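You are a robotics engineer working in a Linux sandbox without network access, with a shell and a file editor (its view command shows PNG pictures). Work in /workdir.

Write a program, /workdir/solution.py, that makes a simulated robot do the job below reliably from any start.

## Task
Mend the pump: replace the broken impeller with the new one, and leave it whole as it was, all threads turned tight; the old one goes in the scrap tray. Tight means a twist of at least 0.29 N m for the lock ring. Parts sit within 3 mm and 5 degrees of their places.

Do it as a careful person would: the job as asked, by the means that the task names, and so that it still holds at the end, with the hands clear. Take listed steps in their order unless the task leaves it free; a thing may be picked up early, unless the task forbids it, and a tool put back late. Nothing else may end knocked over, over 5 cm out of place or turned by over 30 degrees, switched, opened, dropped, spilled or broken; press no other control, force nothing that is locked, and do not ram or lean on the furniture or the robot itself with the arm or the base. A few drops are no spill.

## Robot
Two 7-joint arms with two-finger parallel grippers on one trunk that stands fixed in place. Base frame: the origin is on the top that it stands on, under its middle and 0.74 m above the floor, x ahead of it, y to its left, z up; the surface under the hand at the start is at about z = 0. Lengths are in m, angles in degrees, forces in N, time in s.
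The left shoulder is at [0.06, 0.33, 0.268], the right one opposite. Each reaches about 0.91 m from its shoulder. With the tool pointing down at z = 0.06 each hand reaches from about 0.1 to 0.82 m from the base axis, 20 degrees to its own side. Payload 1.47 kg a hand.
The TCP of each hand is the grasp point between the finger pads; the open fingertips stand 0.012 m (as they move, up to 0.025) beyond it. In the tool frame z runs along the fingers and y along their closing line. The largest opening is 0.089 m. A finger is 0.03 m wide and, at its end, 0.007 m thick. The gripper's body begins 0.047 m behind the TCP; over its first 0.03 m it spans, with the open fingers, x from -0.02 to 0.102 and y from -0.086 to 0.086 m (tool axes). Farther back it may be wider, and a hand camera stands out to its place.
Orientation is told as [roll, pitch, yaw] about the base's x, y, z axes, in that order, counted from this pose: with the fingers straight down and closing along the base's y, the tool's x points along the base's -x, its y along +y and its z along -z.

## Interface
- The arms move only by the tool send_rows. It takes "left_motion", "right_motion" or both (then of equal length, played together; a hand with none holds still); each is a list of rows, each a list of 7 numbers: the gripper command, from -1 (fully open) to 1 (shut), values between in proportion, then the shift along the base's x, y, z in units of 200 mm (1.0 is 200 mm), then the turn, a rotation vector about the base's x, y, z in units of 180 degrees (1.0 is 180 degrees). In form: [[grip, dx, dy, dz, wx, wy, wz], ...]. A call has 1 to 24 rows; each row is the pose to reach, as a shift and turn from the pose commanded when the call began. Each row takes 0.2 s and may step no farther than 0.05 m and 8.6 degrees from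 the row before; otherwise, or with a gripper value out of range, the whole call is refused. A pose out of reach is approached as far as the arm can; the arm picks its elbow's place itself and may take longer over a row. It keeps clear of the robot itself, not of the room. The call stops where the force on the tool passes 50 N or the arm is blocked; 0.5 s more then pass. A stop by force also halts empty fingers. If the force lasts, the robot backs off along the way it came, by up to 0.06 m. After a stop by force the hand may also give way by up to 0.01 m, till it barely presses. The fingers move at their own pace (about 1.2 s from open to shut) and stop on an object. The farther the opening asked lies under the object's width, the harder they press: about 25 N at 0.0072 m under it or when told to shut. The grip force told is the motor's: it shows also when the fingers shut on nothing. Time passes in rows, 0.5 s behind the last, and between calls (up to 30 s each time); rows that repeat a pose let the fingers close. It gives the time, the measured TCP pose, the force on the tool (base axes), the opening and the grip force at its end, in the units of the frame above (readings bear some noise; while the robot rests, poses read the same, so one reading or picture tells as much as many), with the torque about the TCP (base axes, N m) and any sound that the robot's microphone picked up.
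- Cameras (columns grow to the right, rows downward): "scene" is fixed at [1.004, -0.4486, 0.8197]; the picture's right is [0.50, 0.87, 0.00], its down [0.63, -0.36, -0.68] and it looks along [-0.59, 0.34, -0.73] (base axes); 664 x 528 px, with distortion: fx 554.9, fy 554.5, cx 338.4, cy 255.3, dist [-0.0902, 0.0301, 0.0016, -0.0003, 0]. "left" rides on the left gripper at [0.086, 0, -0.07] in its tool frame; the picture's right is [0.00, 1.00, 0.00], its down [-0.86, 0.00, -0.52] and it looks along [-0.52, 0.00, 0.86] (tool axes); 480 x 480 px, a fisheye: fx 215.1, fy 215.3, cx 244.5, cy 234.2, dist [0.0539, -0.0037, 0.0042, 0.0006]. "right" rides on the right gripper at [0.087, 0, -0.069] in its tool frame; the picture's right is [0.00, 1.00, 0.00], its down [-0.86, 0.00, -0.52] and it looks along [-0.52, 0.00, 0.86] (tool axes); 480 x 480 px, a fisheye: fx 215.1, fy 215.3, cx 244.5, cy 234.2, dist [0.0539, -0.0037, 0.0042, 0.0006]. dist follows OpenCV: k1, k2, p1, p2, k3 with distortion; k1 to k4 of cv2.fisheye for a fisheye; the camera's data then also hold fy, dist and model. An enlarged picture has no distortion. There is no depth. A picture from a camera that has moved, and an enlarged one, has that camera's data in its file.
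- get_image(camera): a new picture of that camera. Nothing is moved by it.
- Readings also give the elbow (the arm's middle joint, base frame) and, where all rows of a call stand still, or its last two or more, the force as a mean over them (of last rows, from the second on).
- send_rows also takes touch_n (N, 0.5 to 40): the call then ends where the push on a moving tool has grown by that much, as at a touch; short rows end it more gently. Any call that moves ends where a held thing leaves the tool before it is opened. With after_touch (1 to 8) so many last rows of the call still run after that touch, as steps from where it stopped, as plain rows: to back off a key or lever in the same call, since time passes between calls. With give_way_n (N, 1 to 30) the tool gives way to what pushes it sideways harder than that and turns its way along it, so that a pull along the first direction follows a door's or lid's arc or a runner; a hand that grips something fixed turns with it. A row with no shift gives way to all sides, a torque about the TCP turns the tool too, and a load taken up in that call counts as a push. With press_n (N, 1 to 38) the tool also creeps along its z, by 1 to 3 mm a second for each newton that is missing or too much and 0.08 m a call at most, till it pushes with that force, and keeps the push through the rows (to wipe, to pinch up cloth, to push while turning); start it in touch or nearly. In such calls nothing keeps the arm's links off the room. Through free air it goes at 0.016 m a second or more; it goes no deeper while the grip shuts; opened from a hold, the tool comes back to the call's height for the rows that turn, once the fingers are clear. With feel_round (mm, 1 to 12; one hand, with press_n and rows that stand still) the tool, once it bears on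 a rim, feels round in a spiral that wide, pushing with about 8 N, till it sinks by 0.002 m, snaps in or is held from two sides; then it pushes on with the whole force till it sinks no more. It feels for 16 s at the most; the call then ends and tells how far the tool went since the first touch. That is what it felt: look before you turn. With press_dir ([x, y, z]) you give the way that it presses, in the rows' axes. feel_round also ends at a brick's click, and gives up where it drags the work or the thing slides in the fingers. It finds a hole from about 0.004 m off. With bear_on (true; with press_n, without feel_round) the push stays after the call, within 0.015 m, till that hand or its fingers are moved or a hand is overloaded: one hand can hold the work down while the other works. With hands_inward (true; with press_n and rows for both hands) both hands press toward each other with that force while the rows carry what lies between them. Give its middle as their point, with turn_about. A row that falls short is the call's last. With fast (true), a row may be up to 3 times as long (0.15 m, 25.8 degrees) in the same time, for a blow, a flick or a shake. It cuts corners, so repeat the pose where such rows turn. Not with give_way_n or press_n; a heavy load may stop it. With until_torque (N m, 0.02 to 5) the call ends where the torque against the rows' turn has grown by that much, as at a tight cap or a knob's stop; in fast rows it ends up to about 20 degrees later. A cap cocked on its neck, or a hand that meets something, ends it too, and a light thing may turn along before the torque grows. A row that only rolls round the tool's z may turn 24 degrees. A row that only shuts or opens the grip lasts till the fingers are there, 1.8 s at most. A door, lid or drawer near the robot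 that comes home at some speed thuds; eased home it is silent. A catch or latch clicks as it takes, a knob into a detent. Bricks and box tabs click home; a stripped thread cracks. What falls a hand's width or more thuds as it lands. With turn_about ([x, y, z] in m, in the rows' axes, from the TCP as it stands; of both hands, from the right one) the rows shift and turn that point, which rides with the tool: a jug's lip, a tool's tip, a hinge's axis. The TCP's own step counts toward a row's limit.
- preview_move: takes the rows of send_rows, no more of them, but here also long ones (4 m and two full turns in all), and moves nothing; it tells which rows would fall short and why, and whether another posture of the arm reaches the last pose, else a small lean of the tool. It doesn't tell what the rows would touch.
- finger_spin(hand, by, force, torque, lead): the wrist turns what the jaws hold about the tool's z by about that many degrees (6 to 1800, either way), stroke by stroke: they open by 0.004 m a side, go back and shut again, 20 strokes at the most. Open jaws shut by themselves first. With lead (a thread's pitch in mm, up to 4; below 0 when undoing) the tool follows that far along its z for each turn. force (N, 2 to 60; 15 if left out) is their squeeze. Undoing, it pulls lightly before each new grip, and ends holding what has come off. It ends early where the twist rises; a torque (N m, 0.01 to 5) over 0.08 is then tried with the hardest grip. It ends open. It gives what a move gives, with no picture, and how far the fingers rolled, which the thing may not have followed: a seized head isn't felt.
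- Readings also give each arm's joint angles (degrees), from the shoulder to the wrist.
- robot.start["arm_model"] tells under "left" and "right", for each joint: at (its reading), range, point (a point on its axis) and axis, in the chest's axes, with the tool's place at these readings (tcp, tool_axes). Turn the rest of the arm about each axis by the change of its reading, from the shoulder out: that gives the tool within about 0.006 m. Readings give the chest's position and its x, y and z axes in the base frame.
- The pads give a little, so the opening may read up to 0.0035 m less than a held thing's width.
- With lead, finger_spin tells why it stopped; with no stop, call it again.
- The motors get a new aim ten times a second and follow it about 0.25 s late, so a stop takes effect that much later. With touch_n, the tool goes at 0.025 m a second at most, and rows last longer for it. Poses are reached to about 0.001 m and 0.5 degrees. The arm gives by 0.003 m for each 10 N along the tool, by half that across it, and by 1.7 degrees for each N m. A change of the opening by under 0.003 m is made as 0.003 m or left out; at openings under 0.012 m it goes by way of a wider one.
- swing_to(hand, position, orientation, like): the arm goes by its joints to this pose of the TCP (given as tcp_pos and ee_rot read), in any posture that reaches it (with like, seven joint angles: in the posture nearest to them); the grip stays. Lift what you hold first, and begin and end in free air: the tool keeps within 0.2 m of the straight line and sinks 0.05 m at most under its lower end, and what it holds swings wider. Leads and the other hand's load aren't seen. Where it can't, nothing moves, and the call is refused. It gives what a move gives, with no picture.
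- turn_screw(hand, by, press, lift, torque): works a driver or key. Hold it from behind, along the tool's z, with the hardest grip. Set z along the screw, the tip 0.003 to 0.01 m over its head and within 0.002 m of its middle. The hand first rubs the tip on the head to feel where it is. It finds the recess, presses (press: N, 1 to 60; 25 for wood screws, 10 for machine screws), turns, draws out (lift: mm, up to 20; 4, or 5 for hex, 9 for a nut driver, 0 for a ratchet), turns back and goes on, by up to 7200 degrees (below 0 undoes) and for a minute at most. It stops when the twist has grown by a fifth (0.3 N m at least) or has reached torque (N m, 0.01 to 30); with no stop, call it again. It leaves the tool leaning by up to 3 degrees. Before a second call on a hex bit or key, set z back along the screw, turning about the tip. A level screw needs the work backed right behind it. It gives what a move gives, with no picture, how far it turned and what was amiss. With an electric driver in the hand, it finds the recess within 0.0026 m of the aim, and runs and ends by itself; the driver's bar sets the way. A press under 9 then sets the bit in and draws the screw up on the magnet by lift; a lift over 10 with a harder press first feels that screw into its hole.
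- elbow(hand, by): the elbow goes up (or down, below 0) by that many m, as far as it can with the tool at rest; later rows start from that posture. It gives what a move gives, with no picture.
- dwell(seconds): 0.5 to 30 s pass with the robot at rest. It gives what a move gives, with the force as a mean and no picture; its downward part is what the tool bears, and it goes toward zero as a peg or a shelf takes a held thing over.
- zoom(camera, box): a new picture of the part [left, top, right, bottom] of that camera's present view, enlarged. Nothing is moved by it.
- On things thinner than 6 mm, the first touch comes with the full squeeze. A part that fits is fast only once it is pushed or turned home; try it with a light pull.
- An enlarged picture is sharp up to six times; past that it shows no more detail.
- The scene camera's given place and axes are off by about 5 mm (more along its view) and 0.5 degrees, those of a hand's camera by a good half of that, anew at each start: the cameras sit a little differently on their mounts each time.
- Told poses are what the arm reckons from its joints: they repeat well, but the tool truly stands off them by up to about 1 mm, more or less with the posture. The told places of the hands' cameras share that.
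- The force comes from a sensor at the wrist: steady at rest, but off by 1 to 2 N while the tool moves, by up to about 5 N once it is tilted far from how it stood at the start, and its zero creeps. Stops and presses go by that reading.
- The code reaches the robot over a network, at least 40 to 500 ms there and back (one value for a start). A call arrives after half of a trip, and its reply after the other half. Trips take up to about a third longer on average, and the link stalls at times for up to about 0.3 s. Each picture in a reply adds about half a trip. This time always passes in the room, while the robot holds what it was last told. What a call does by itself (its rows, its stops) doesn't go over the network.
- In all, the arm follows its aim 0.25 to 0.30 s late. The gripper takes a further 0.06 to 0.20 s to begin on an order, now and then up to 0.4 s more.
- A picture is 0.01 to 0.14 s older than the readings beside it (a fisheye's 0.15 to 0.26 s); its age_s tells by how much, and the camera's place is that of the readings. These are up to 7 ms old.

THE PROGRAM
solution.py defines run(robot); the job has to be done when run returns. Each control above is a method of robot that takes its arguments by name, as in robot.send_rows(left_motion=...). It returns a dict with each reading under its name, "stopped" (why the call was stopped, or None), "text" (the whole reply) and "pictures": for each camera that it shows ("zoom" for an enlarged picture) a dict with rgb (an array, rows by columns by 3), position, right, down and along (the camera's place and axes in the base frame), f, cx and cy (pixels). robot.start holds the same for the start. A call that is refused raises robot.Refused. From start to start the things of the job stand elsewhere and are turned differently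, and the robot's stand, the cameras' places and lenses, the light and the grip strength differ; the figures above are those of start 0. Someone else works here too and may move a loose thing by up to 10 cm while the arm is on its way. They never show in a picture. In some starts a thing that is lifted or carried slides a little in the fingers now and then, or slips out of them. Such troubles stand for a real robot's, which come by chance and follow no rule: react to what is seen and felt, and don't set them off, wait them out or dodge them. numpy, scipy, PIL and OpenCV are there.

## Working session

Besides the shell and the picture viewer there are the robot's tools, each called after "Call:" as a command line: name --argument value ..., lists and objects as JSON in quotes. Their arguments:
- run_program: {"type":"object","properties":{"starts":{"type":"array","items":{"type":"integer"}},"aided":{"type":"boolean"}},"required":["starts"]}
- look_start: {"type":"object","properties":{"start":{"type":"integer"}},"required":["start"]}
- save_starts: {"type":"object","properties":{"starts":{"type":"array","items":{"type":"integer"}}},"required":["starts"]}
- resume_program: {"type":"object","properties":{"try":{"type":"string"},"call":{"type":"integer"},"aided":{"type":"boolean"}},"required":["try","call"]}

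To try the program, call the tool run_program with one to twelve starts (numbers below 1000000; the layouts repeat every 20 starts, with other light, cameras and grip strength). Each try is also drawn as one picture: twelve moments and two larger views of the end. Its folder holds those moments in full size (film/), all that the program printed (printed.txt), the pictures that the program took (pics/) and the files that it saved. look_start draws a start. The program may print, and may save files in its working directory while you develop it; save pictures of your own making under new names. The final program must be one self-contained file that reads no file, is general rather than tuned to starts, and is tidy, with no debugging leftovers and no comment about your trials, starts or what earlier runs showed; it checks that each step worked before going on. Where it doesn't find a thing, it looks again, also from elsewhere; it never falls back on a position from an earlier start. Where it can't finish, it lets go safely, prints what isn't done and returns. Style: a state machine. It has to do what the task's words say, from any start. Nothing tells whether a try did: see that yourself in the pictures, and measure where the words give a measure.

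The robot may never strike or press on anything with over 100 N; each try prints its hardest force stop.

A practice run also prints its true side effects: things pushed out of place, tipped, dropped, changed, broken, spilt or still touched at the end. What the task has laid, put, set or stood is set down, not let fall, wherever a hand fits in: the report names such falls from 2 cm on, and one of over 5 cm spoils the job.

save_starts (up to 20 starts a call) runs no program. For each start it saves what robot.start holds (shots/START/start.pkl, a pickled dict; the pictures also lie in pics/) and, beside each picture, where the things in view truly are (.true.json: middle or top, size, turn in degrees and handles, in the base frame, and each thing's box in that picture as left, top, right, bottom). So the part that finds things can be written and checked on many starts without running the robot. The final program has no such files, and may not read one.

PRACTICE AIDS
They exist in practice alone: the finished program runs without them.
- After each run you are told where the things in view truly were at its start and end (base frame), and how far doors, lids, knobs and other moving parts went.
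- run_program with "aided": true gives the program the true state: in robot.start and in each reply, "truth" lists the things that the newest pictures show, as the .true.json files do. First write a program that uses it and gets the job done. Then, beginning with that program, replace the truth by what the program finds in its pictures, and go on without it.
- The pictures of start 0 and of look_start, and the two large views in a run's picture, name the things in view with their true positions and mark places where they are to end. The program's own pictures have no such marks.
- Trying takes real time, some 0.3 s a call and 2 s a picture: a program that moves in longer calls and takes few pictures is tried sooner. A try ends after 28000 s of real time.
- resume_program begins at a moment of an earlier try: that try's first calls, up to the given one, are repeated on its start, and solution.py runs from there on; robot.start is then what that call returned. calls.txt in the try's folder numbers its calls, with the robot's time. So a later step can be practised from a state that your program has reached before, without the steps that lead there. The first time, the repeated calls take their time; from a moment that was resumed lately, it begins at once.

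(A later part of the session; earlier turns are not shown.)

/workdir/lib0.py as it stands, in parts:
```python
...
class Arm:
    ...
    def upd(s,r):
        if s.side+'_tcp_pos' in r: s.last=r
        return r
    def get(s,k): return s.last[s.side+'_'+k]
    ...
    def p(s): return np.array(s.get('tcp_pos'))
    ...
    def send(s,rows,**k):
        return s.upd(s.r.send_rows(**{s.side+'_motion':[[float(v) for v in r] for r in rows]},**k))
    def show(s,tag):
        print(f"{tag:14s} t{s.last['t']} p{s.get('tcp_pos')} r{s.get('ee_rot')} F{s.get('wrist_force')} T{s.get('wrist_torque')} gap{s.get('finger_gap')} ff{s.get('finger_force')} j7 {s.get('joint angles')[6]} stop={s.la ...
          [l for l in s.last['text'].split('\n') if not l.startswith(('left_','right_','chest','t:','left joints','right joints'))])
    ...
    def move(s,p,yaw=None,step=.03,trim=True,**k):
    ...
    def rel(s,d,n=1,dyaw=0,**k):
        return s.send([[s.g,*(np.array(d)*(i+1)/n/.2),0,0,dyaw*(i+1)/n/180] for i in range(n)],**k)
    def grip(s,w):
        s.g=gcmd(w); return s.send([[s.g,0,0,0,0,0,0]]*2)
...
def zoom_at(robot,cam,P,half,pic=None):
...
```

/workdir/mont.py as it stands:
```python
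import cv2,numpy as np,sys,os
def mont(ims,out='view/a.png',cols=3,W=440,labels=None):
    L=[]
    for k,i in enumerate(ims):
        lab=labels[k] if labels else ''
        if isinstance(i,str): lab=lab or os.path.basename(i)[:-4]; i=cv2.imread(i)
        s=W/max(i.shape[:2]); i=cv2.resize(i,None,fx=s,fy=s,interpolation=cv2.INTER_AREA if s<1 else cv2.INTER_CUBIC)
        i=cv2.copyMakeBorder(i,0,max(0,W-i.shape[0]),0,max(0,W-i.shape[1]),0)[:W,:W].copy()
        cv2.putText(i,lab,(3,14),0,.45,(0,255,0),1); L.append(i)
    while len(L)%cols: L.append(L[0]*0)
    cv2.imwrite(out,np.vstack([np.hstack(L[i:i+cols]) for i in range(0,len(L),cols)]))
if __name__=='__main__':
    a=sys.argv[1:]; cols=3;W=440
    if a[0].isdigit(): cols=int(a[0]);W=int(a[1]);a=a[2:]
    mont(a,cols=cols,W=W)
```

```bash
cd /workdir; cat runs/004_start3/calls.txt; cat > e1.py <<'E'
def run(robot):
    a=Arm(robot,'left'); a.g=1; a.show('start')
    for i in range(8):
        r=a.rel([0,0,.001],1); a.show('pull')
        a.upd(robot.dwell(seconds=.5)); print('      ',a.get('mean force'),a.p)
    for i in range(12):
        r=a.rel([0,0,-.001],1); a.show('push')
    for i in range(4):
        r=a.rel([0,0,.001],1)
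    for d in ([1,0],[1,0],[-1,0],[-1,0],[-1,0],[-1,0],[1,0],[1,0]):
        r=a.rel([d[0]*.0005,0,0],1); a.show('x%d'%d[0])
E
cat lib0.py e1.py > solution.py
```

```text
1 5.4 s send_rows
2 10.6 s send_rows
3 16.0 s send_rows
4 21.2 s send_rows
5 22.2 s send_rows
6 23.6 s send_rows
7 25.4 s send_rows
8 26.4 s send_rows
9 28.5 s send_rows
10 31.5 s send_rows
11 32.7 s send_rows
12 32.8 s zoom
13 34.9 s send_rows
14 35.0 s zoom
15 35.2 s get_image
```

Call:
resume_program --try "004_start3" --call 10 --aided true

```text
start 3: the program ran to its end; ended at 65 s after 40 calls; force stops 0; side effects: pump ring is still touched; picture: runs/005_start3/film.png
truly, at the start (base frame, m): new impeller middle [0.34, 0.059, 0.035], turned 92.0 degrees; pump cover middle [0.275, 0.15, 0.108], turned -90.0 degrees; lock ring middle [0.275, 0.15, 0.089], turned -90.0 degrees; pump scrap top [0.275, 0.42, 0.004], turned -90.0 degrees; scrap tray middle [0.275, 0.42, 0.015], turned -90.0 degrees; leaflet middle [0.54, 0.147, 0.133], turned -75.0 degrees; impeller holder middle [0.24, -0.04, 0.009], turned -90.0 degrees
truly, at the end (base frame, m): new impeller middle [0.34, 0.059, 0.035], turned 92.0 degrees; pump cover middle [0.275, 0.15, 0.108], turned -90.0 degrees; lock ring middle [0.275, 0.15, 0.09], turned 174.0 degrees; pump scrap top [0.275, 0.42, 0.004], turned -90.0 degrees; impeller holder middle [0.24, -0.04, 0.009], turned -90.0 degrees; leaflet middle [0.54, 0.147, 0.133], turned -75.0 degrees; scrap tray middle [0.275, 0.42, 0.015], turned -90.0 degrees
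[-0.08, -0.24, 0.05] gap0.058 ff27.4 j7 112.0 stop=None []
push           t49.5 p[0.2751, 0.1501, 0.107] r[0.1, 0.3, -96.2] F[-4.4, 3.2, -4.7] T[-0.05, -0.45, -0.06] gap0.058 ff27.9 j7 111.8 stop=None []
push           t50.3 p[0.2751, 0.1501, 0.107] r[0.1, 0.3, -96.1] F[2.0, -1.4, -9.8] T[0.08, 0.35, -0.01] gap0.058 ff26.8 j7 111.8 stop=None []
push           t51.1 p[0.2752, 0.15, 0.1069] r[0.0, 0.3, -96.2] F[1.7, -0.2, -5.7] T[0.02, 0.36, 0.04] gap0.058 ff27.7 j7 111.7 stop=None []
push           t51.9 p[0.2752, 0.15, 0.1068] r[-0.3, 0.3, -96.2] F[-5.3, 5.0, 5.9] T[-0.05, -0.3, -0.01] gap0.058 ff27.9 j7 111.7 stop=None []
push           t52.7 p[0.2753, 0.15, 0.1067] r[-0.4, 0.3, -96.2] F[-6.3, 4.8, 8.2] T[-0.02, -0.13, -0.06] gap0.058 ff27.0 j7 111.6 stop=None []
push           t53.5 p[0.2753, 0.15, 0.1066] r[-0.4, 0.3, -96.2] F[-5.4, 3.6, 9.0] T[0.13, 0.09, -0.06] gap0.058 ff27.5 j7 111.7 stop=None []
push           t54.3 p[0.2753, 0.1499, 0.1065] r[-0.3, 0.3, -96.2] F[-6.3, 6.4, 13.0] T[-0.04, -0.05, 0.01] gap0.058 ff27.5 j7 111.7 stop=None []
push           t55.1 p[0.2753, 0.1499, 0.1065] r[-0.3, 0.3, -96.2] F[-6.8, 5.7, 14.0] T[0.11, 0.16, -0.07] gap0.058 ff27.4 j7 111.7 stop=None []
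push           t55.9 p[0.2751, 0.1501, 0.1062] r[-0.3, 0.4, -96.2] F[-7.5, 6.8, 16.6] T[0.05, 0.18, 0.02] gap0.058 ff27.3 j7 111.7 stop=None []
x1             t59.9 p[0.2751, 0.1501, 0.1062] r[-0.3, 0.4, -96.2] F[-6.7, 2.7, 7.5] T[-0.01, 0.03, 0.01] gap0.058 ff27.4 j7 111.7 stop=None []
x1             t60.6 p[0.2751, 0.1501, 0.1063] r[-0.3, 0.4, -96.2] F[-7.9, 3.5, 8.4] T[0.05, -0.04, -0.06] gap0.058 ff26.9 j7 111.6 stop=None []
x-1            t61.4 p[0.2751, 0.1501, 0.1062] r[-0.4, 0.3, -96.2] F[-6.1, 1.7, 6.1] T[0.11, 0.27, -0.06] gap0.058 ff27.7 j7 111.6 stop=None []
x-1            t62.2 p[0.275, 0.1501, 0.1061] r[-0.4, 0.3, -96.1] F[-0.6, 0.4, 1.8] T[0.08, 0.46, -0.02] gap0.058 ff27.8 j7 111.6 stop=None []
x-1            t63.0 p[0.275, 0.1501, 0.106] r[-0.3, 0.3, -96.2] F[-2.1, 3.4, 6.3] T[-0.06, 0.1, 0.04] gap0.058 ff27.3 j7 111.6 stop=None []
x-1            t63.8 p[0.275, 0.1501, 0.1059] r[-0.3, 0.3, -96.1] F[-1.4, 5.8, 8.0] T[-0.13, -0.24, 0.02] gap0.058 ff27.7 j7 111.7 stop=None []
x1             t64.6 p[0.275, 0.1501, 0.1059] r[-0.3, 0.3, -96.2] F[-4.0, 3.3, 7.4] T[0.01, -0.06, -0.06] gap0.058 ff27.9 j7 111.7 stop=None []
x1             t65.4 p[0.275, 0.1501, 0.1058] r[-0.3, 0.3, -96.2] F[-0.3, 0.0, 3.0] T[0.08, 0.41, -0.04] gap0.058 ff27.4 j7 111.7 stop=None []
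```

```bash
cd /workdir; head -22 runs/005_start3/printed.txt | cut -c1-130
```

```text
start          t31.5 p[0.2749, 0.1501, 0.1044] r[-0.2, 0.1, -95.8] F[4.5, -2.5, -3.3] T[-0.05, 0.46, 0.04] gap0.058 ff26.8 j7 110.
pull           t32.3 p[0.2749, 0.1501, 0.1044] r[-0.3, 0.3, -96.0] F[-2.5, 2.4, 2.9] T[-0.11, -0.54, -0.01] gap0.058 ff27.5 j7 111
       [1.33, -0.75, -2.14] [0.2749 0.1501 0.1044]
pull           t34.2 p[0.2749, 0.1501, 0.1045] r[-0.2, 0.3, -96.1] F[-2.7, 0.9, 0.1] T[-0.06, -0.61, -0.05] gap0.058 ff27.5 j7 110
       [1.94, -1.71, -5.29] [0.2748 0.1501 0.1046]
pull           t36.0 p[0.2748, 0.1501, 0.1047] r[0.1, 0.3, -96.1] F[-1.6, 0.2, -4.0] T[-0.08, -0.43, -0.06] gap0.058 ff27.4 j7 111
       [2.02, -2.17, -8.37] [0.2748 0.1502 0.1049]
pull           t37.9 p[0.2748, 0.1502, 0.105] r[0.1, 0.2, -96.1] F[-1.5, -0.7, -7.3] T[-0.01, -0.44, -0.06] gap0.058 ff27.2 j7 111
       [1.67, -1.81, -9.45] [0.2748 0.1502 0.1052]
pull           t39.7 p[0.2748, 0.1502, 0.1054] r[0.1, 0.2, -96.1] F[0.1, 0.3, -8.7] T[-0.18, -0.47, 0.02] gap0.058 ff27.2 j7 111.8
       [2.36, -2.24, -12.28] [0.2748 0.1502 0.1058]
pull           t41.6 p[0.2748, 0.1502, 0.1059] r[0.1, 0.3, -96.0] F[4.9, -1.7, -15.7] T[0.06, 0.25, -0.01] gap0.058 ff27.4 j7 111.
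       [2.91, 1.05, -12.48] [0.2748 0.1502 0.1061]
pull           t43.4 p[0.2748, 0.1502, 0.1063] r[0.1, 0.2, -96.1] F[5.3, -3.1, -17.1] T[-0.03, 0.12, 0.06] gap0.058 ff27.8 j7 111.
       [3.4, -2.35, -16.26] [0.2749 0.1501 0.1063]
pull           t45.3 p[0.2749, 0.1501, 0.1064] r[0.0, 0.3, -96.0] F[2.9, 0.5, -17.0] T[-0.08, -0.26, -0.04] gap0.058 ff26.9 j7 111
       [4.44, -0.37, -18.29] [0.2749 0.1501 0.1065]
push           t47.1 p[0.2749, 0.1501, 0.1066] r[0.0, 0.3, -96.0] F[5.4, -1.5, -18.7] T[0.05, 0.14, 0.0] gap0.058 ff27.0 j7 111.9 
push           t47.9 p[0.2749, 0.1501, 0.1067] r[0.1, 0.3, -96.0] F[5.2, 0.3, -16.5] T[0.01, 0.19, 0.05] gap0.058 ff27.0 j7 111.9 
push           t48.7 p[0.2749, 0.1501, 0.1068] r[0.2, 0.4, -96.1] F[1.2, 4.1, -9.7] T[-0.08, -0.24, 0.05] gap0.058 ff27.4 j7 112.0
push           t49.5 p[0.2751, 0.1501, 0.107] r[0.1, 0.3, -96.2] F[-4.4, 3.2, -4.7] T[-0.05, -0.45, -0.06] gap0.058 ff27.9 j7 111.
push           t50.3 p[0.2751, 0.1501, 0.107] r[0.1, 0.3, -96.1] F[2.0, -1.4, -9.8] T[0.08, 0.35, -0.01] gap0.058 ff26.8 j7 111.8 
```

```bash
cd /workdir; cat > e1.py <<'E'
def run(robot):
    a=Arm(robot,'left'); a.g=1; sc=robot.get_image(camera='scene')['pictures']['scene']
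    c=np.array([.275,.15])
    def st(r):
        print('   ',[(t['name'],t['centre'],t['yaw'],t['tilt']) for t in r['truth'] if t['name'] in('lock ring',)])
    z=a.p[2]
    for k in range(8):
        a.grip(.072)
        a.rel([0,0,0],12,dyaw=-264); a.move([*c,z],0); a.show('reset')
        a.grip(0)
        r=a.rel([0,0,.002*264/360],12,dyaw=264)
        a.show('turn'); st(r)
        z0=a.p[2]; z+=.002*264/360
        r=a.send([[1,0,0,.003/.2,0,0,0]]*4); a.show('pull'); print(a.get('mean force'))
        if a.p[2]-z0>.002: break
    zoom_at(robot,'scene',[*c,.1],.07,sc)
    r=a.rel([0,0,.06],12); a.show('lift'); st(r)
    zoom_at(robot,'scene',[*c,.12],.07,sc)
    robot.get_image(camera='left')
E
cat lib0.py e1.py > solution.py
```

```text
(no output)
```

Call:
resume_program --try "004_start3" --call 10 --aided true

```text
start 3: the program ran to its end; ended at 88 s after 33 calls; force stops 0; side effects: pump ring is still touched; picture: runs/006_start3/film.png
truly, at the start (base frame, m): new impeller middle [0.34, 0.059, 0.035], turned 92.0 degrees; pump cover middle [0.275, 0.15, 0.108], turned -90.0 degrees; lock ring middle [0.275, 0.15, 0.089], turned -90.0 degrees; pump scrap top [0.275, 0.42, 0.004], turned -90.0 degrees; scrap tray middle [0.275, 0.42, 0.015], turned -90.0 degrees; leaflet middle [0.54, 0.147, 0.133], turned -75.0 degrees; impeller holder middle [0.24, -0.04, 0.009], turned -90.0 degrees
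truly, at the end (base frame, m): new impeller middle [0.34, 0.059, 0.035], turned 92.0 degrees; pump cover middle [0.275, 0.15, 0.108], turned -90.0 degrees; lock ring middle [0.275, 0.151, 0.16], turned 151.0 degrees; impeller holder middle [0.24, -0.04, 0.009], turned -90.0 degrees; leaflet middle [0.54, 0.147, 0.133], turned -75.0 degrees; scrap tray middle [0.275, 0.42, 0.015], turned -90.0 degrees
reset          t38.4 p[0.2751, 0.1496, 0.1042] r[0.3, 0.1, 0.2] F[-0.4, 0.2, -0.2] T[-0.03, -0.06, -0.01] gap0.072 ff0.1 j7 -127.0 stop=None []
turn           t43.4 p[0.2749, 0.1498, 0.1057] r[0.4, 0.0, -95.7] F[-0.1, 0.3, 0.3] T[0.01, 0.01, 0.0] gap0.0575 ff27.2 j7 110.3 stop=None []
    [('lock ring', [0.275, 0.15, 0.092], 79.0, 0)]
pull           t44.8 p[0.2749, 0.1498, 0.1057] r[0.4, 0.0, -95.8] F[2.9, -2.5, -5.8] T[-0.05, -0.09, 0.04] gap0.0575 ff28.1 j7 110.2 stop=None []
[3.04, -2.59, -5.85]
reset          t51.6 p[0.275, 0.1499, 0.1058] r[0.1, 0.0, 0.2] F[-0.3, 0.3, 0.0] T[-0.05, -0.05, -0.01] gap0.072 ff0.0 j7 -127.2 stop=None []
turn           t56.7 p[0.2751, 0.1501, 0.1074] r[0.2, 0.0, -95.7] F[-0.1, 0.4, 0.4] T[-0.04, -0.04, -0.05] gap0.0567 ff27.3 j7 110.0 stop=None []
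    [('lock ring', [0.275, 0.15, 0.093], -17.0, 0)]
pull           t58.1 p[0.2751, 0.1501, 0.1074] r[0.2, 0.0, -95.7] F[3.4, -2.8, -8.2] T[-0.04, -0.06, 0.03] gap0.0567 ff27.2 j7 110.0 stop=None []
[3.39, -2.69, -8.09]
reset          t65.0 p[0.2759, 0.1501, 0.1074] r[-0.2, 0.0, 0.0] F[-0.2, 0.3, 0.0] T[-0.05, -0.04, -0.01] gap0.072 ff0.1 j7 -127.6 stop=None []
turn           t69.6 p[0.2749, 0.1493, 0.1089] r[-0.1, -0.2, -96.0] F[-3.4, -1.5, 0.4] T[-0.03, -0.04, -0.05] gap0.0565 ff26.9 j7 109.3 stop=None []
    [('lock ring', [0.275, 0.15, 0.095], -113.0, 0)]
pull           t71.0 p[0.2749, 0.1493, 0.1089] r[-0.1, -0.3, -95.9] F[-0.9, -3.0, -6.5] T[-0.05, -0.09, -0.06] gap0.0565 ff26.9 j7 109.4 stop=None []
[-0.91, -2.92, -6.62]
reset          t77.8 p[0.2752, 0.1508, 0.1081] r[-0.1, -0.2, -0.2] F[0.1, 0.0, -0.4] T[0.01, 0.01, -0.01] gap0.0716 ff0.0 j7 -127.9 stop=None []
turn           t82.9 p[0.275, 0.1503, 0.1098] r[0.1, -0.2, -96.1] F[0.0, -0.4, -0.6] T[-0.02, 0.01, -0.01] gap0.0575 ff27.0 j7 108.9 stop=None []
    [('lock ring', [0.275, 0.15, 0.096], 151.0, 0)]
pull           t84.3 p[0.275, 0.1502, 0.113] r[0.1, -0.2, -96.4] F[0.3, 0.4, -0.3] T[-0.06, 0.04, -0.01] gap0.0575 ff27.4 j7 108.6 stop=None []
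[0.09, 0.37, -0.36]
lift           t87.4 p[0.2751, 0.1504, 0.1736] r[0.2, -0.2, -96.3] F[0.3, -0.4, -0.3] T[0.05, 0.02, -0.01] gap0.0575 ff27.2 j7 108.4 stop=None []
    [('lock ring', [0.275, 0.15, 0.16], 151.0, 0)]
```

```bash
cd /workdir; cat > e1.py <<'E'
def run(robot):
    a=Arm(robot,'left') if 'left_tcp_pos' in robot.start else None
    a.g=1; sc=robot.get_image(camera='scene')['pictures']['scene']
    c=np.array([.275,.15])
    def st(r):
        print('   ',[(t['name'],t['centre'],t['yaw'],t['tilt']) for t in r['truth'] if t['name'] in('lock ring','pump cover','broken impeller')])
    zoom_at(robot,'left',a.p,.05)
    s1=np.array([.36,.27]); s2=np.array([.19,.25])
    a.move([*s1,.175],180); a.move([*s1,.035],180)
    r=a.rel([0,0,-.02],10,touch_n=3); a.show('touch'); st(r)
    a.grip(.075); a.move([*s1,.18],180)
    a.move([*c,.18],180); zoom_at(robot,'left',[*c,.1],.05); zoom_at(robot,'scene',[*c,.1],.045,sc)
    a.grip(.045); a.move([*c,.131],180); a.grip(0); a.show('cover'); 
    for i in range(4):
        r=a.send([[1,0,0,.003/.2,0,0,0]]*3); a.show('pull'); print(a.get('mean force'))
    a.rel([0,0,.04],6); zoom_at(robot,'scene',[*c,.12],.06,sc);zoom_at(robot,'left',a.p,.05)
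    a.move([*s2,.18],180); a.move([*s2,.058],180)
    r=a.rel([0,0,-.02],10,touch_n=3); a.show('touch'); st(r)
    a.grip(.05); a.move([*s2,.18],180)
    a.move([*c,.16],180); zoom_at(robot,'left',[*c,.09],.04); zoom_at(robot,'scene',[*c,.09],.04,sc)
    a.grip(.03); a.move([*c,.12],180); a.grip(0); a.show('imp'); zoom_at(robot,'scene',[*c,.1],.04,sc)
    for i in range(6):
        r=a.send([[1,0,0,.003/.2,0,0,0]]*3); a.show('pull'); print(a.get('mean force'))
    r=a.rel([0,0,.05],10); st(r); zoom_at(robot,'scene',[*c,.12],.06,sc);zoom_at(robot,'left',a.p-[0,0,.03],.05)
    a.move([c[0]+.08,c[1],.2],180); zoom_at(robot,'left',[*c,.09],.04); a.move([c[0]-.086,c[1],.2],180);zoom_at(robot,'left',[*c,.09],.04); 
E
cat lib0.py e1.py > solution.py; tail -5 runs/006_start3/calls.txt
```

```text
39 84.3 s send_rows
40 84.3 s zoom
41 87.4 s send_rows
42 87.4 s zoom
43 87.5 s get_image
```

Call:
resume_program --try "006_start3" --call 41 --aided true

```text
start 3: the program ran to its end; ended at 151 s after 63 calls; force stops 0; side effects: pump worn is still touched; picture: runs/007_start3/film.png
truly, at the start (base frame, m): new impeller middle [0.34, 0.059, 0.035], turned 92.0 degrees; pump cover middle [0.275, 0.15, 0.108], turned -90.0 degrees; lock ring middle [0.275, 0.15, 0.089], turned -90.0 degrees; pump scrap top [0.275, 0.42, 0.004], turned -90.0 degrees; scrap tray middle [0.275, 0.42, 0.015], turned -90.0 degrees; leaflet middle [0.54, 0.147, 0.133], turned -75.0 degrees; impeller holder middle [0.24, -0.04, 0.009], turned -90.0 degrees
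truly, at the end (base frame, m): new impeller middle [0.34, 0.059, 0.035], turned 92.0 degrees; pump cover middle [0.192, 0.248, 0.023], turned -91.0 degrees; lock ring middle [0.361, 0.27, 0.01], turned 68.0 degrees; broken impeller middle [0.189, 0.15, 0.154], turned -90.0 degrees; pump scrap top [0.275, 0.42, 0.004], turned -90.0 degrees; impeller holder middle [0.24, -0.04, 0.009], turned -90.0 degrees; scrap tray middle [0.275, 0.42, 0.015], turned -90.0 degrees; leaflet middle [0.541, 0.147, 0.133], turned -75.0 degrees
r[0.0, 0.0, -179.9] F[0.0, 0.0, 0.1] T[-0.01, 0.0, 0.0] gap0.0248 ff27.9 j7 34.2 stop=None []
pull           t110.9 p[0.2753, 0.1501, 0.1338] r[0.1, 0.0, -179.9] F[0.0, 0.0, -0.3] T[0.01, 0.0, -0.01] gap0.0248 ff27.6 j7 34.2 stop=None []
[-0.06, 0.13, -0.22]
pull           t112.1 p[0.2754, 0.1501, 0.1367] r[0.1, 0.0, -179.9] F[-0.1, 0.5, -0.4] T[-0.08, -0.02, -0.01] gap0.0248 ff27.6 j7 34.2 stop=None []
[-0.03, 0.34, -0.27]
pull           t113.3 p[0.2754, 0.1502, 0.1397] r[0.1, 0.0, -179.9] F[0.2, 0.2, -0.3] T[-0.03, 0.02, -0.01] gap0.0248 ff28.1 j7 34.2 stop=None []
[0.05, 0.39, -0.28]
pull           t114.5 p[0.2753, 0.1501, 0.1427] r[0.1, 0.0, -179.9] F[-0.2, 0.3, -0.2] T[-0.05, -0.04, -0.01] gap0.0248 ff27.9 j7 34.2 stop=None []
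[-0.18, 0.41, -0.21]
touch          t123.2 p[0.1931, 0.2483, 0.0745] r[-0.1, -0.4, 179.6] F[0.1, 0.4, -0.1] T[-0.05, 0.01, 0.0] gap0.0248 ff28.1 j7 79.6 stop=None ['left hand out of reach, approached as far as the arm can: row 5 (row 5: joint 2, 4 at its end (1 is at the shoulder); short by 0.004 m and 0.0 degrees)']
    [('pump cover', [0.192, 0.248, 0.052], -90.0, 0), ('lock ring', [0.361, 0.27, 0.01], 68.0, 0), ('broken impeller', [0.275, 0.15, 0.075], -90.0, 0)]
imp            t135.5 p[0.2754, 0.15, 0.1203] r[0.0, -0.3, -179.9] F[-0.2, 0.3, 0.0] T[-0.06, -0.03, -0.01] gap0.012 ff27.6 j7 89.4 stop=None []
pull           t136.8 p[0.2755, 0.15, 0.1234] r[0.0, -0.3, -179.9] F[-0.1, 0.1, -0.7] T[-0.02, -0.02, -0.01] gap0.012 ff27.9 j7 89.3 stop=None []
[0.01, 0.16, -0.64]
pull           t138.0 p[0.2755, 0.15, 0.1258] r[0.0, -0.3, -179.9] F[0.0, 0.4, -0.7] T[-0.07, 0.0, -0.01] gap0.012 ff27.2 j7 89.2 stop=None []
[-0.02, 0.27, -0.66]
pull           t139.2 p[0.2752, 0.1499, 0.1288] r[0.0, -0.3, -179.9] F[0.2, 0.2, -0.8] T[-0.04, 0.02, -0.01] gap0.012 ff27.5 j7 89.1 stop=None []
[0.01, 0.33, -0.64]
pull           t140.3 p[0.2753, 0.15, 0.1319] r[0.0, -0.3, -179.9] F[0.2, 0.5, -0.9] T[-0.07, 0.02, -0.01] gap0.012 ff27.4 j7 89.0 stop=None []
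[0.03, 0.41, -0.65]
pull           t141.5 p[0.2753, 0.1501, 0.135] r[0.0, -0.3, -179.9] F[0.0, 0.3, -0.8] T[-0.05, -0.01, -0.01] gap0.012 ff27.8 j7 88.9 stop=None []
[-0.06, 0.35, -0.7]
pull           t142.7 p[0.275, 0.1501, 0.1382] r[0.0, -0.3, -179.9] F[0.0, 0.2, -0.6] T[-0.03, 0.0, -0.01] gap0.012 ff28.3 j7 88.8 stop=None []
[-0.16, 0.3, -0.56]
    [('pump cover', [0.192, 0.248, 0.023], -91.0, 0), ('lock ring', [0.361, 0.27, 0.01], 68.0, 0), ('broken impeller', [0.275, 0.15, 0.142], -90.0, 0)]
```

```bash
cd /workdir; ls runs/007_start3/pics/*zoom.png; python3 mont.py 4 400 $(ls runs/007_start3/pics/*zoom.png | tail -12)
```

```text
runs/007_start3/pics/060_zoom.png
runs/007_start3/pics/074_zoom.png
runs/007_start3/pics/075_zoom.png
runs/007_start3/pics/087_zoom.png
runs/007_start3/pics/089_zoom.png
runs/007_start3/pics/102_zoom.png
runs/007_start3/pics/103_zoom.png
runs/007_start3/pics/109_zoom.png
runs/007_start3/pics/118_zoom.png
runs/007_start3/pics/120_zoom.png
runs/007_start3/pics/125_zoom.png
runs/007_start3/pics/129_zoom.png
```

View /workdir/view/a.png

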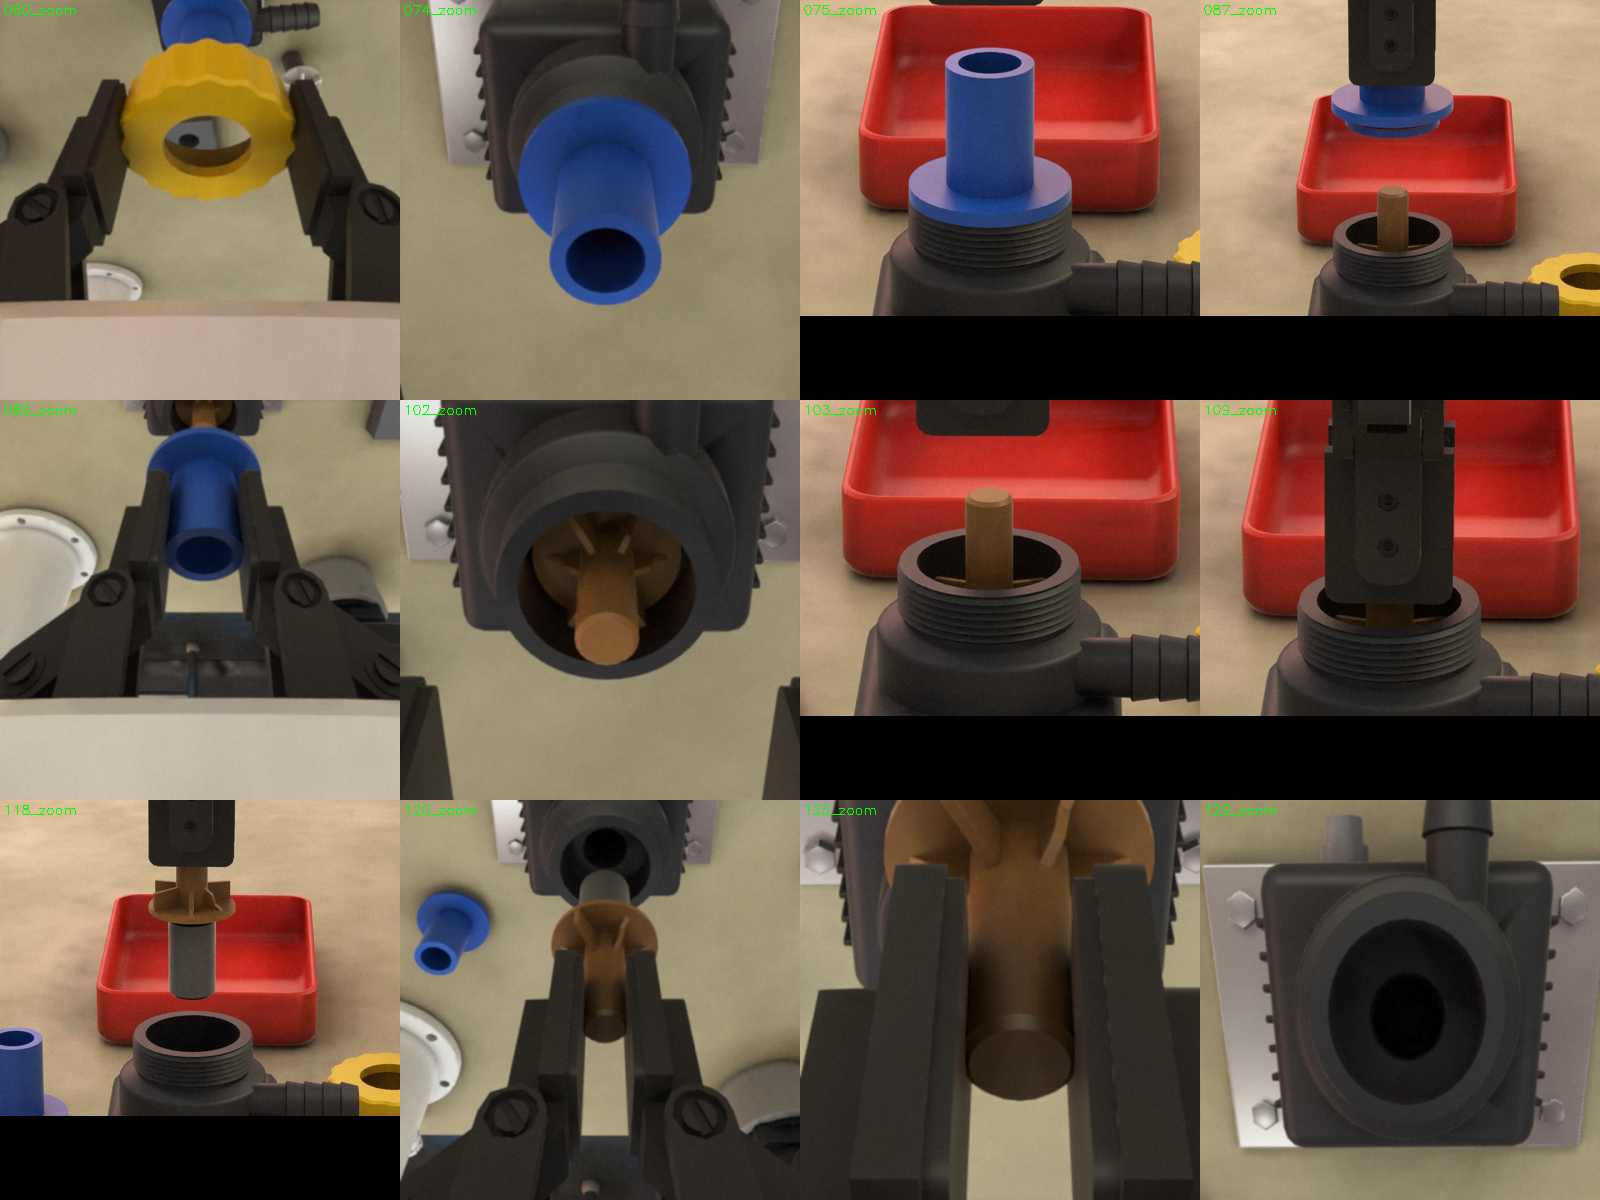

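```bash
cd /workdir; cat > ov.py <<'E'
import json,cv2,numpy as np
def load(f):
    d=json.load(open(f[:-4]+'.json')); d={k:(np.array(v) if isinstance(v,list) else v) for k,v in d.items()}
    d['rgb']=cv2.imread(f)[...,::-1].copy(); return d
def proj(p,P):
    d=P-p['position']; v=np.stack([d@p['right'],d@p['down'],d@p['along']],-1)
    return np.stack([p['cx']+p['f']*v[:,0]/v[:,2],p['cy']+p.get('fy',p['f'])*v[:,1]/v[:,2]],-1)
def circ(c,r,n=60):
    t=np.linspace(0,2*np.pi,n,endpoint=False); return np.array(c)+r*np.stack([np.cos(t),np.sin(t),0*t],-1)
def draw(f,c,circles,anchor=None,s=2):
    p=load(f); im=cv2.resize(p['rgb'][...,::-1],None,fx=s,fy=s,interpolation=cv2.INTER_CUBIC)
    im=(255*(im/255.)**.7).astype(np.uint8)
    off=0
    if anchor: off=np.array(anchor[1])-proj(p,np.array([[*c,anchor[0]]]))[0]
    for r,z in circles:
        for u in proj(p,circ([*c,z],r))+off: cv2.circle(im,tuple(np.round((u+.5)*s-.5).astype(int)),1,(0,255,0),-1)
    return im
E
python3 -c "
from ov import *
d='runs/007_start3/pics/'
c=(.275,.15)
a=draw(d+'075_zoom.png',c,[(.0125,.131),(.009,.131),(.023,.094),(.023,.090),(.0125,.094)],(.131,(315,104)))[:800,300:1000]
b=draw(d+'103_zoom.png',c,[(.006,.108),(.005,.109),(.0225,.090),(.018,.090),(.0225,.078)],(.109,(314,157)))[200:1000,300:1000]
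e=draw('runs/002_start3/pics/003_zoom.png',(.34,.059),[(.006,.068),(.005,.069),(.0165,.033),(.0165,.031),(.00875,0),(.0165,.043)],(.069,(332,108)))[150:950,350:1050]
f=draw('runs/002_start3/pics/002_zoom.png',c,[(.0125,.131),(.029,.099),(.029,.079),(.015,.099)],(.131,(299,89)))[0:800,300:1000]
cv2.imwrite('view/a.png',np.vstack([np.hstack([a,b]),np.hstack([e,f])]))
"
```

```text
(no output)
```

View /workdir/view/a.png

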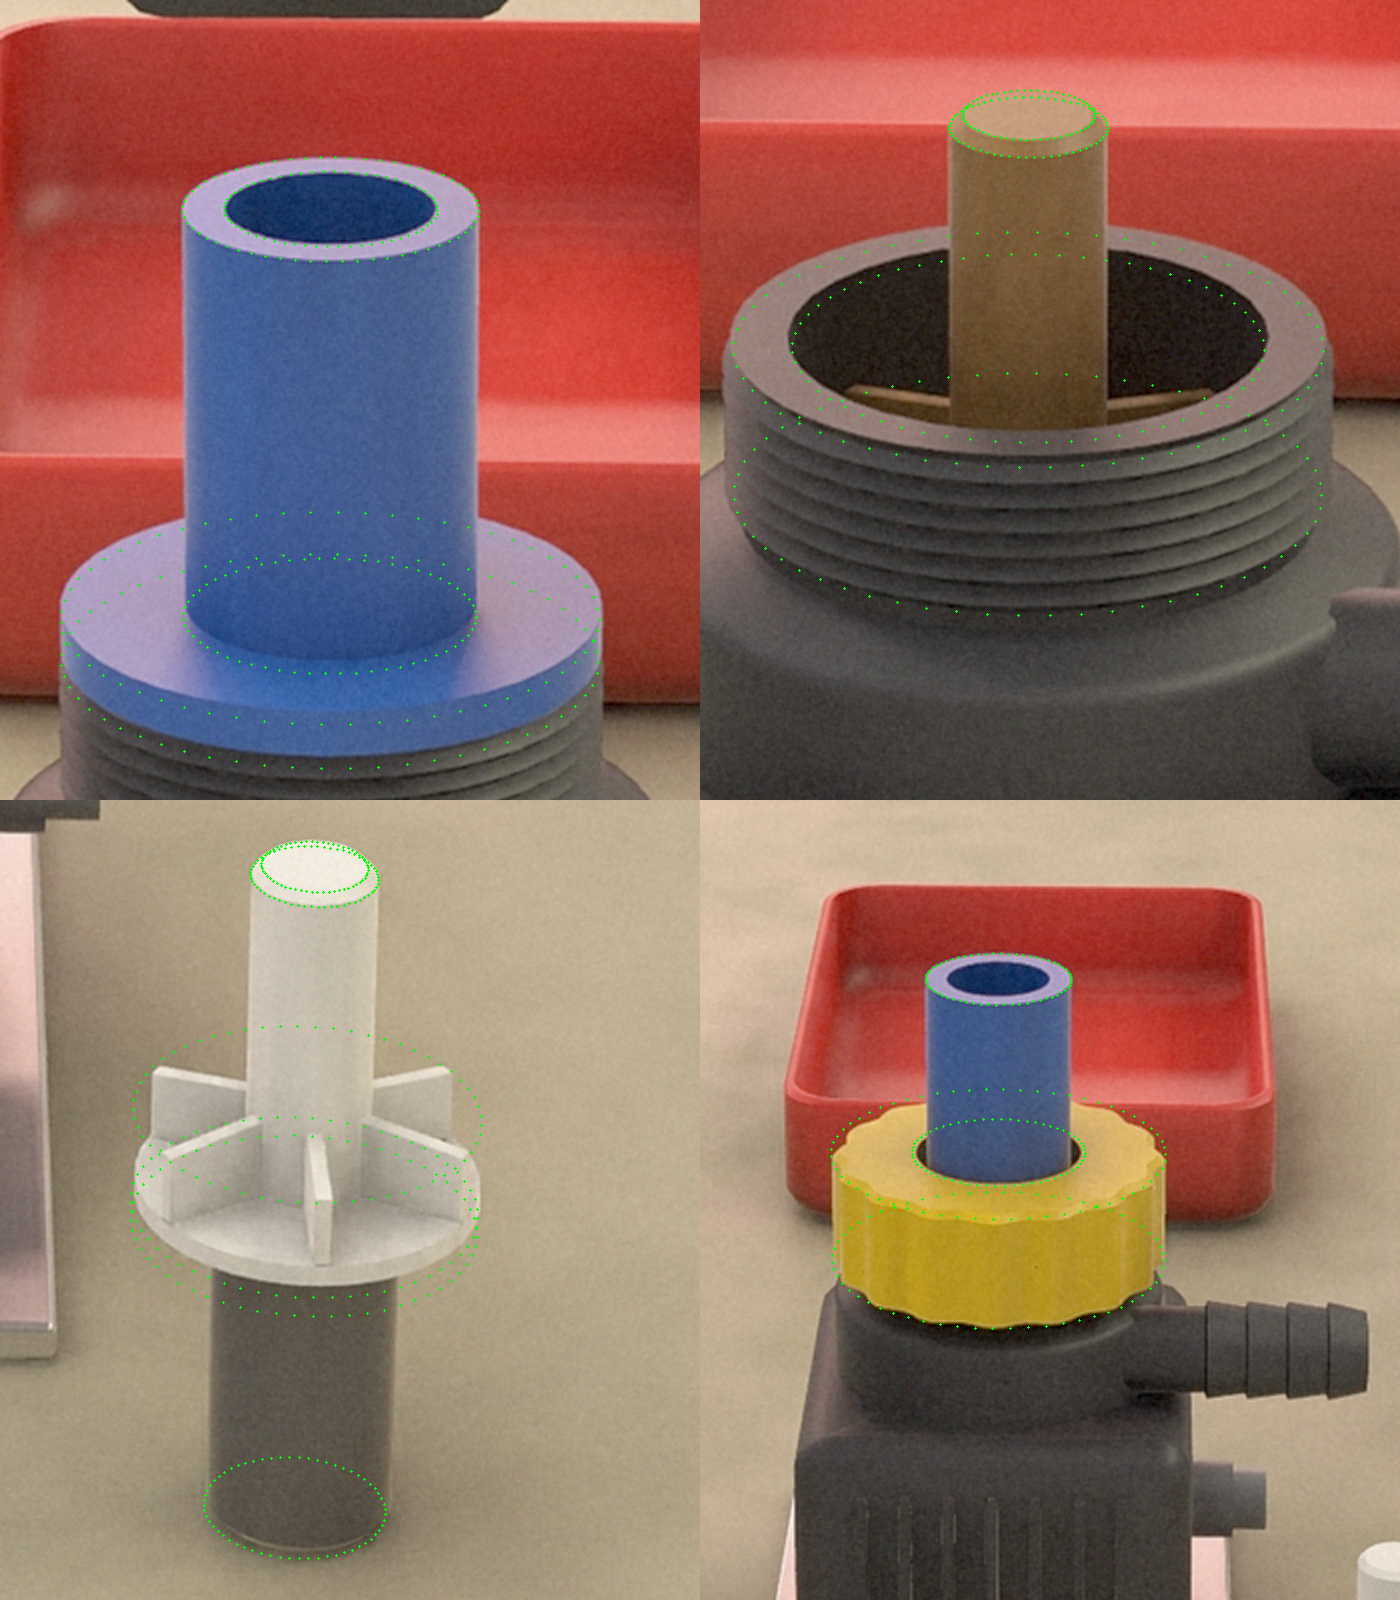

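```bash
cd /workdir; cat > e1.py <<'E'
def run(robot):
    a=Arm(robot,'left'); a.g=1
    c=np.array([.275,.15])
    def st(r):
        return [(t['centre'],t['yaw'],t['tilt']) for t in r['truth'] if t['name'] in('lock ring',)]
    def sh(tag,r):
        print(tag,a.get('tcp_pos'),a.get('ee_rot'),a.get('wrist_force'),a.get('wrist_torque'),r['stopped'],st(r))
    a.move([*c,.125],-96,step=.01)
    r=a.rel([0,0,-.022],11,touch_n=4); sh('touch',r)
    for k in range(4):
        r=a.rel([0,0,0],12,dyaw=-264,press_n=4,until_torque=.2); sh('turn',r)
        z=a.p[2]
        a.grip(.072); a.rel([0,0,0],12,dyaw=(264-a.yaw%360)%360 if r['stopped'] else 264); a.move([*c,z],-96); a.grip(0)
        if r['stopped']: break
    for k in range(40):
        r=a.rel([0,0,-.002*5/360],3,dyaw=-5); 
        print(a.get('ee_rot')[2],a.get('wrist_torque')[2],a.get('wrist_force')[2],st(r),[l for l in r['text'].split('\n') if not l.startswith(('left_','right_','chest','t:','left joints','right joints'))])
E
cat lib0.py e1.py > solution.py
```

```text
(no output)
```

Call:
resume_program --try "006_start3" --call 41 --aided true

```text
start 3: the program ran to its end; ended at 187 s after 67 calls; force stops 0; side effects: pump ring is still touched; picture: runs/008_start3/film.png
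truly, at the start (base frame, m): new impeller middle [0.34, 0.059, 0.035], turned 92.0 degrees; pump cover middle [0.275, 0.15, 0.108], turned -90.0 degrees; lock ring middle [0.275, 0.15, 0.089], turned -90.0 degrees; pump scrap top [0.275, 0.42, 0.004], turned -90.0 degrees; scrap tray middle [0.275, 0.42, 0.015], turned -90.0 degrees; leaflet middle [0.54, 0.147, 0.133], turned -75.0 degrees; impeller holder middle [0.24, -0.04, 0.009], turned -90.0 degrees
truly, at the end (base frame, m): new impeller middle [0.34, 0.059, 0.035], turned 92.0 degrees; pump cover middle [0.275, 0.15, 0.108], turned -90.0 degrees; lock ring middle [0.275, 0.15, 0.089], turned 141.0 degrees; impeller holder middle [0.24, -0.04, 0.009], turned -90.0 degrees; leaflet middle [0.54, 0.147, 0.133], turned -75.0 degrees; scrap tray middle [0.275, 0.42, 0.015], turned -90.0 degrees
51, 0.15, 0.1057] [0.3, 0.1, -0.2] [-0.4, 2.0, 3.2] [-0.09, 0.02, 0.04] None [([0.275, 0.15, 0.092], -17.0, 0)]
turn [0.2753, 0.1501, 0.1035] [0.0, 0.1, -0.6] [-2.0, 1.0, 3.7] [-0.28, 0.01, 0.01] None [([0.275, 0.15, 0.091], 79.0, 0)]
turn [0.2748, 0.1502, 0.1018] [0.2, 0.1, -0.5] [-1.5, -0.2, 3.0] [-0.32, 0.03, 0.0] None [([0.275, 0.15, 0.089], 174.0, 0)]
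-100.7 -0.04 5.5 [([0.275, 0.15, 0.089], 169.0, 0)] []
-105.8 -0.06 5.4 [([0.275, 0.15, 0.089], 164.0, 0)] []
-110.8 -0.05 -0.1 [([0.275, 0.15, 0.089], 159.0, 0)] []
-115.9 0.02 -0.2 [([0.275, 0.15, 0.089], 152.0, 0)] []
-120.0 0.38 -0.1 [([0.275, 0.15, 0.089], 148.0, 0)] []
-124.5 0.69 0.0 [([0.275, 0.15, 0.089], 145.0, 0)] []
-129.9 0.52 0.8 [([0.275, 0.15, 0.089], 145.0, 0)] []
-135.5 0.27 0.4 [([0.275, 0.15, 0.089], 145.0, 0)] []
-140.0 0.42 -0.2 [([0.275, 0.15, 0.089], 145.0, 0)] []
-144.2 0.95 -0.1 [([0.275, 0.15, 0.089], 142.0, 0)] []
-149.4 0.81 0.4 [([0.275, 0.15, 0.089], 142.0, 0)] []
-154.6 0.76 0.3 [([0.275, 0.15, 0.089], 142.0, 0)] []
-160.1 0.49 -0.1 [([0.275, 0.15, 0.089], 142.0, 0)] []
-165.1 0.42 0.1 [([0.275, 0.15, 0.089], 142.0, 0)] []
-170.4 0.14 0.8 [([0.275, 0.15, 0.089], 142.0, 0)] []
-174.3 0.9 -0.2 [([0.275, 0.15, 0.089], 142.0, 0)] []
-179.4 0.81 -0.1 [([0.275, 0.15, 0.089], 142.0, 0)] []
175.6 0.78 0.5 [([0.275, 0.15, 0.089], 142.0, 0)] []
170.2 0.62 0.1 [([0.275, 0.15, 0.089], 141.0, 0)] []
164.8 0.39 1.3 [([0.275, 0.15, 0.089], 141.0, 0)] []
159.4 0.18 -0.1 [([0.275, 0.15, 0.089], 141.0, 0)] []
155.7 0.91 -0.1 [([0.275, 0.15, 0.089], 141.0, 0)] []
150.5 0.84 0.4 [([0.275, 0.15, 0.089], 141.0, 0)] []
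145.6 0.71 0.1 [([0.275, 0.15, 0.089], 141.0, 0)] []
140.3 0.66 -0.1 [([0.275, 0.15, 0.089], 141.0, 0)] []
135.2 0.5 0.3 [([0.275, 0.15, 0.089], 141.0, 0)] []
129.4 0.26 -0.2 [([0.275, 0.15, 0.089], 141.0, 0)] []
125.5 0.84 0.5 [([0.275, 0.15, 0.089], 141.0, 0)] []
120.8 0.89 0.1 [([0.275, 0.15, 0.089], 141.0, 0)] []
115.4 0.8 0.1 [([0.275, 0.15, 0.089], 141.0, 0)] []
110.2 0.49 0.5 [([0.275, 0.15, 0.089], 141.0, 0)] []
104.8 0.44 1.4 [([0.275, 0.15, 0.089], 141.0, 0)] []
99.3 0.28 1.0 [([0.275, 0.15, 0.089], 141.0, 0)] []
95.3 0.77 -0.1 [([0.275, 0.15, 0.089], 141.0, 0)] []
90.6 0.88 1.0 [([0.275, 0.15, 0.089], 141.0, 0)] []
85.8 0.79 1.4 [([0.275, 0.15, 0.089], 141.0, 0)] []
80.0 0.63 1.6 [([0.275, 0.15, 0.089], 141.0, 0)] []
75.1 0.5 0.6 [([0.275, 0.15, 0.089], 141.0, 0)] []
69.6 0.21 1.2 [([0.275, 0.15, 0.089], 141.0, 0)] []
65.4 0.69 0.5 [([0.275, 0.15, 0.089], 141.0, 0)] []
```

```bash
cd /workdir; head -12 runs/008_start3/printed.txt | cut -c1-260
```

```text
touch [0.275, 0.1497, 0.1088] [-0.1, -0.1, -96.3] [0.5, -0.2, -0.1] [-0.02, -0.03, 0.0] stopped in row 10 (left hand): the force on the tool changed by as much as was asked; the commanded pose now lies on the row's line, as far along as the tool got [([0.275, 
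turn [0.2751, 0.15, 0.1073] [-0.1, 0.1, -0.3] [-0.6, 1.1, 3.4] [-0.03, 0.0, 0.04] None [([0.275, 0.15, 0.094], -112.0, 0)]
turn [0.2751, 0.15, 0.1057] [0.3, 0.1, -0.2] [-0.4, 2.0, 3.2] [-0.09, 0.02, 0.04] None [([0.275, 0.15, 0.092], -17.0, 0)]
turn [0.2753, 0.1501, 0.1035] [0.0, 0.1, -0.6] [-2.0, 1.0, 3.7] [-0.28, 0.01, 0.01] None [([0.275, 0.15, 0.091], 79.0, 0)]
turn [0.2748, 0.1502, 0.1018] [0.2, 0.1, -0.5] [-1.5, -0.2, 3.0] [-0.32, 0.03, 0.0] None [([0.275, 0.15, 0.089], 174.0, 0)]
-100.7 -0.04 5.5 [([0.275, 0.15, 0.089], 169.0, 0)] []
-105.8 -0.06 5.4 [([0.275, 0.15, 0.089], 164.0, 0)] []
-110.8 -0.05 -0.1 [([0.275, 0.15, 0.089], 159.0, 0)] []
-115.9 0.02 -0.2 [([0.275, 0.15, 0.089], 152.0, 0)] []
-120.0 0.38 -0.1 [([0.275, 0.15, 0.089], 148.0, 0)] []
-124.5 0.69 0.0 [([0.275, 0.15, 0.089], 145.0, 0)] []
-129.9 0.52 0.8 [([0.275, 0.15, 0.089], 145.0, 0)] []
```

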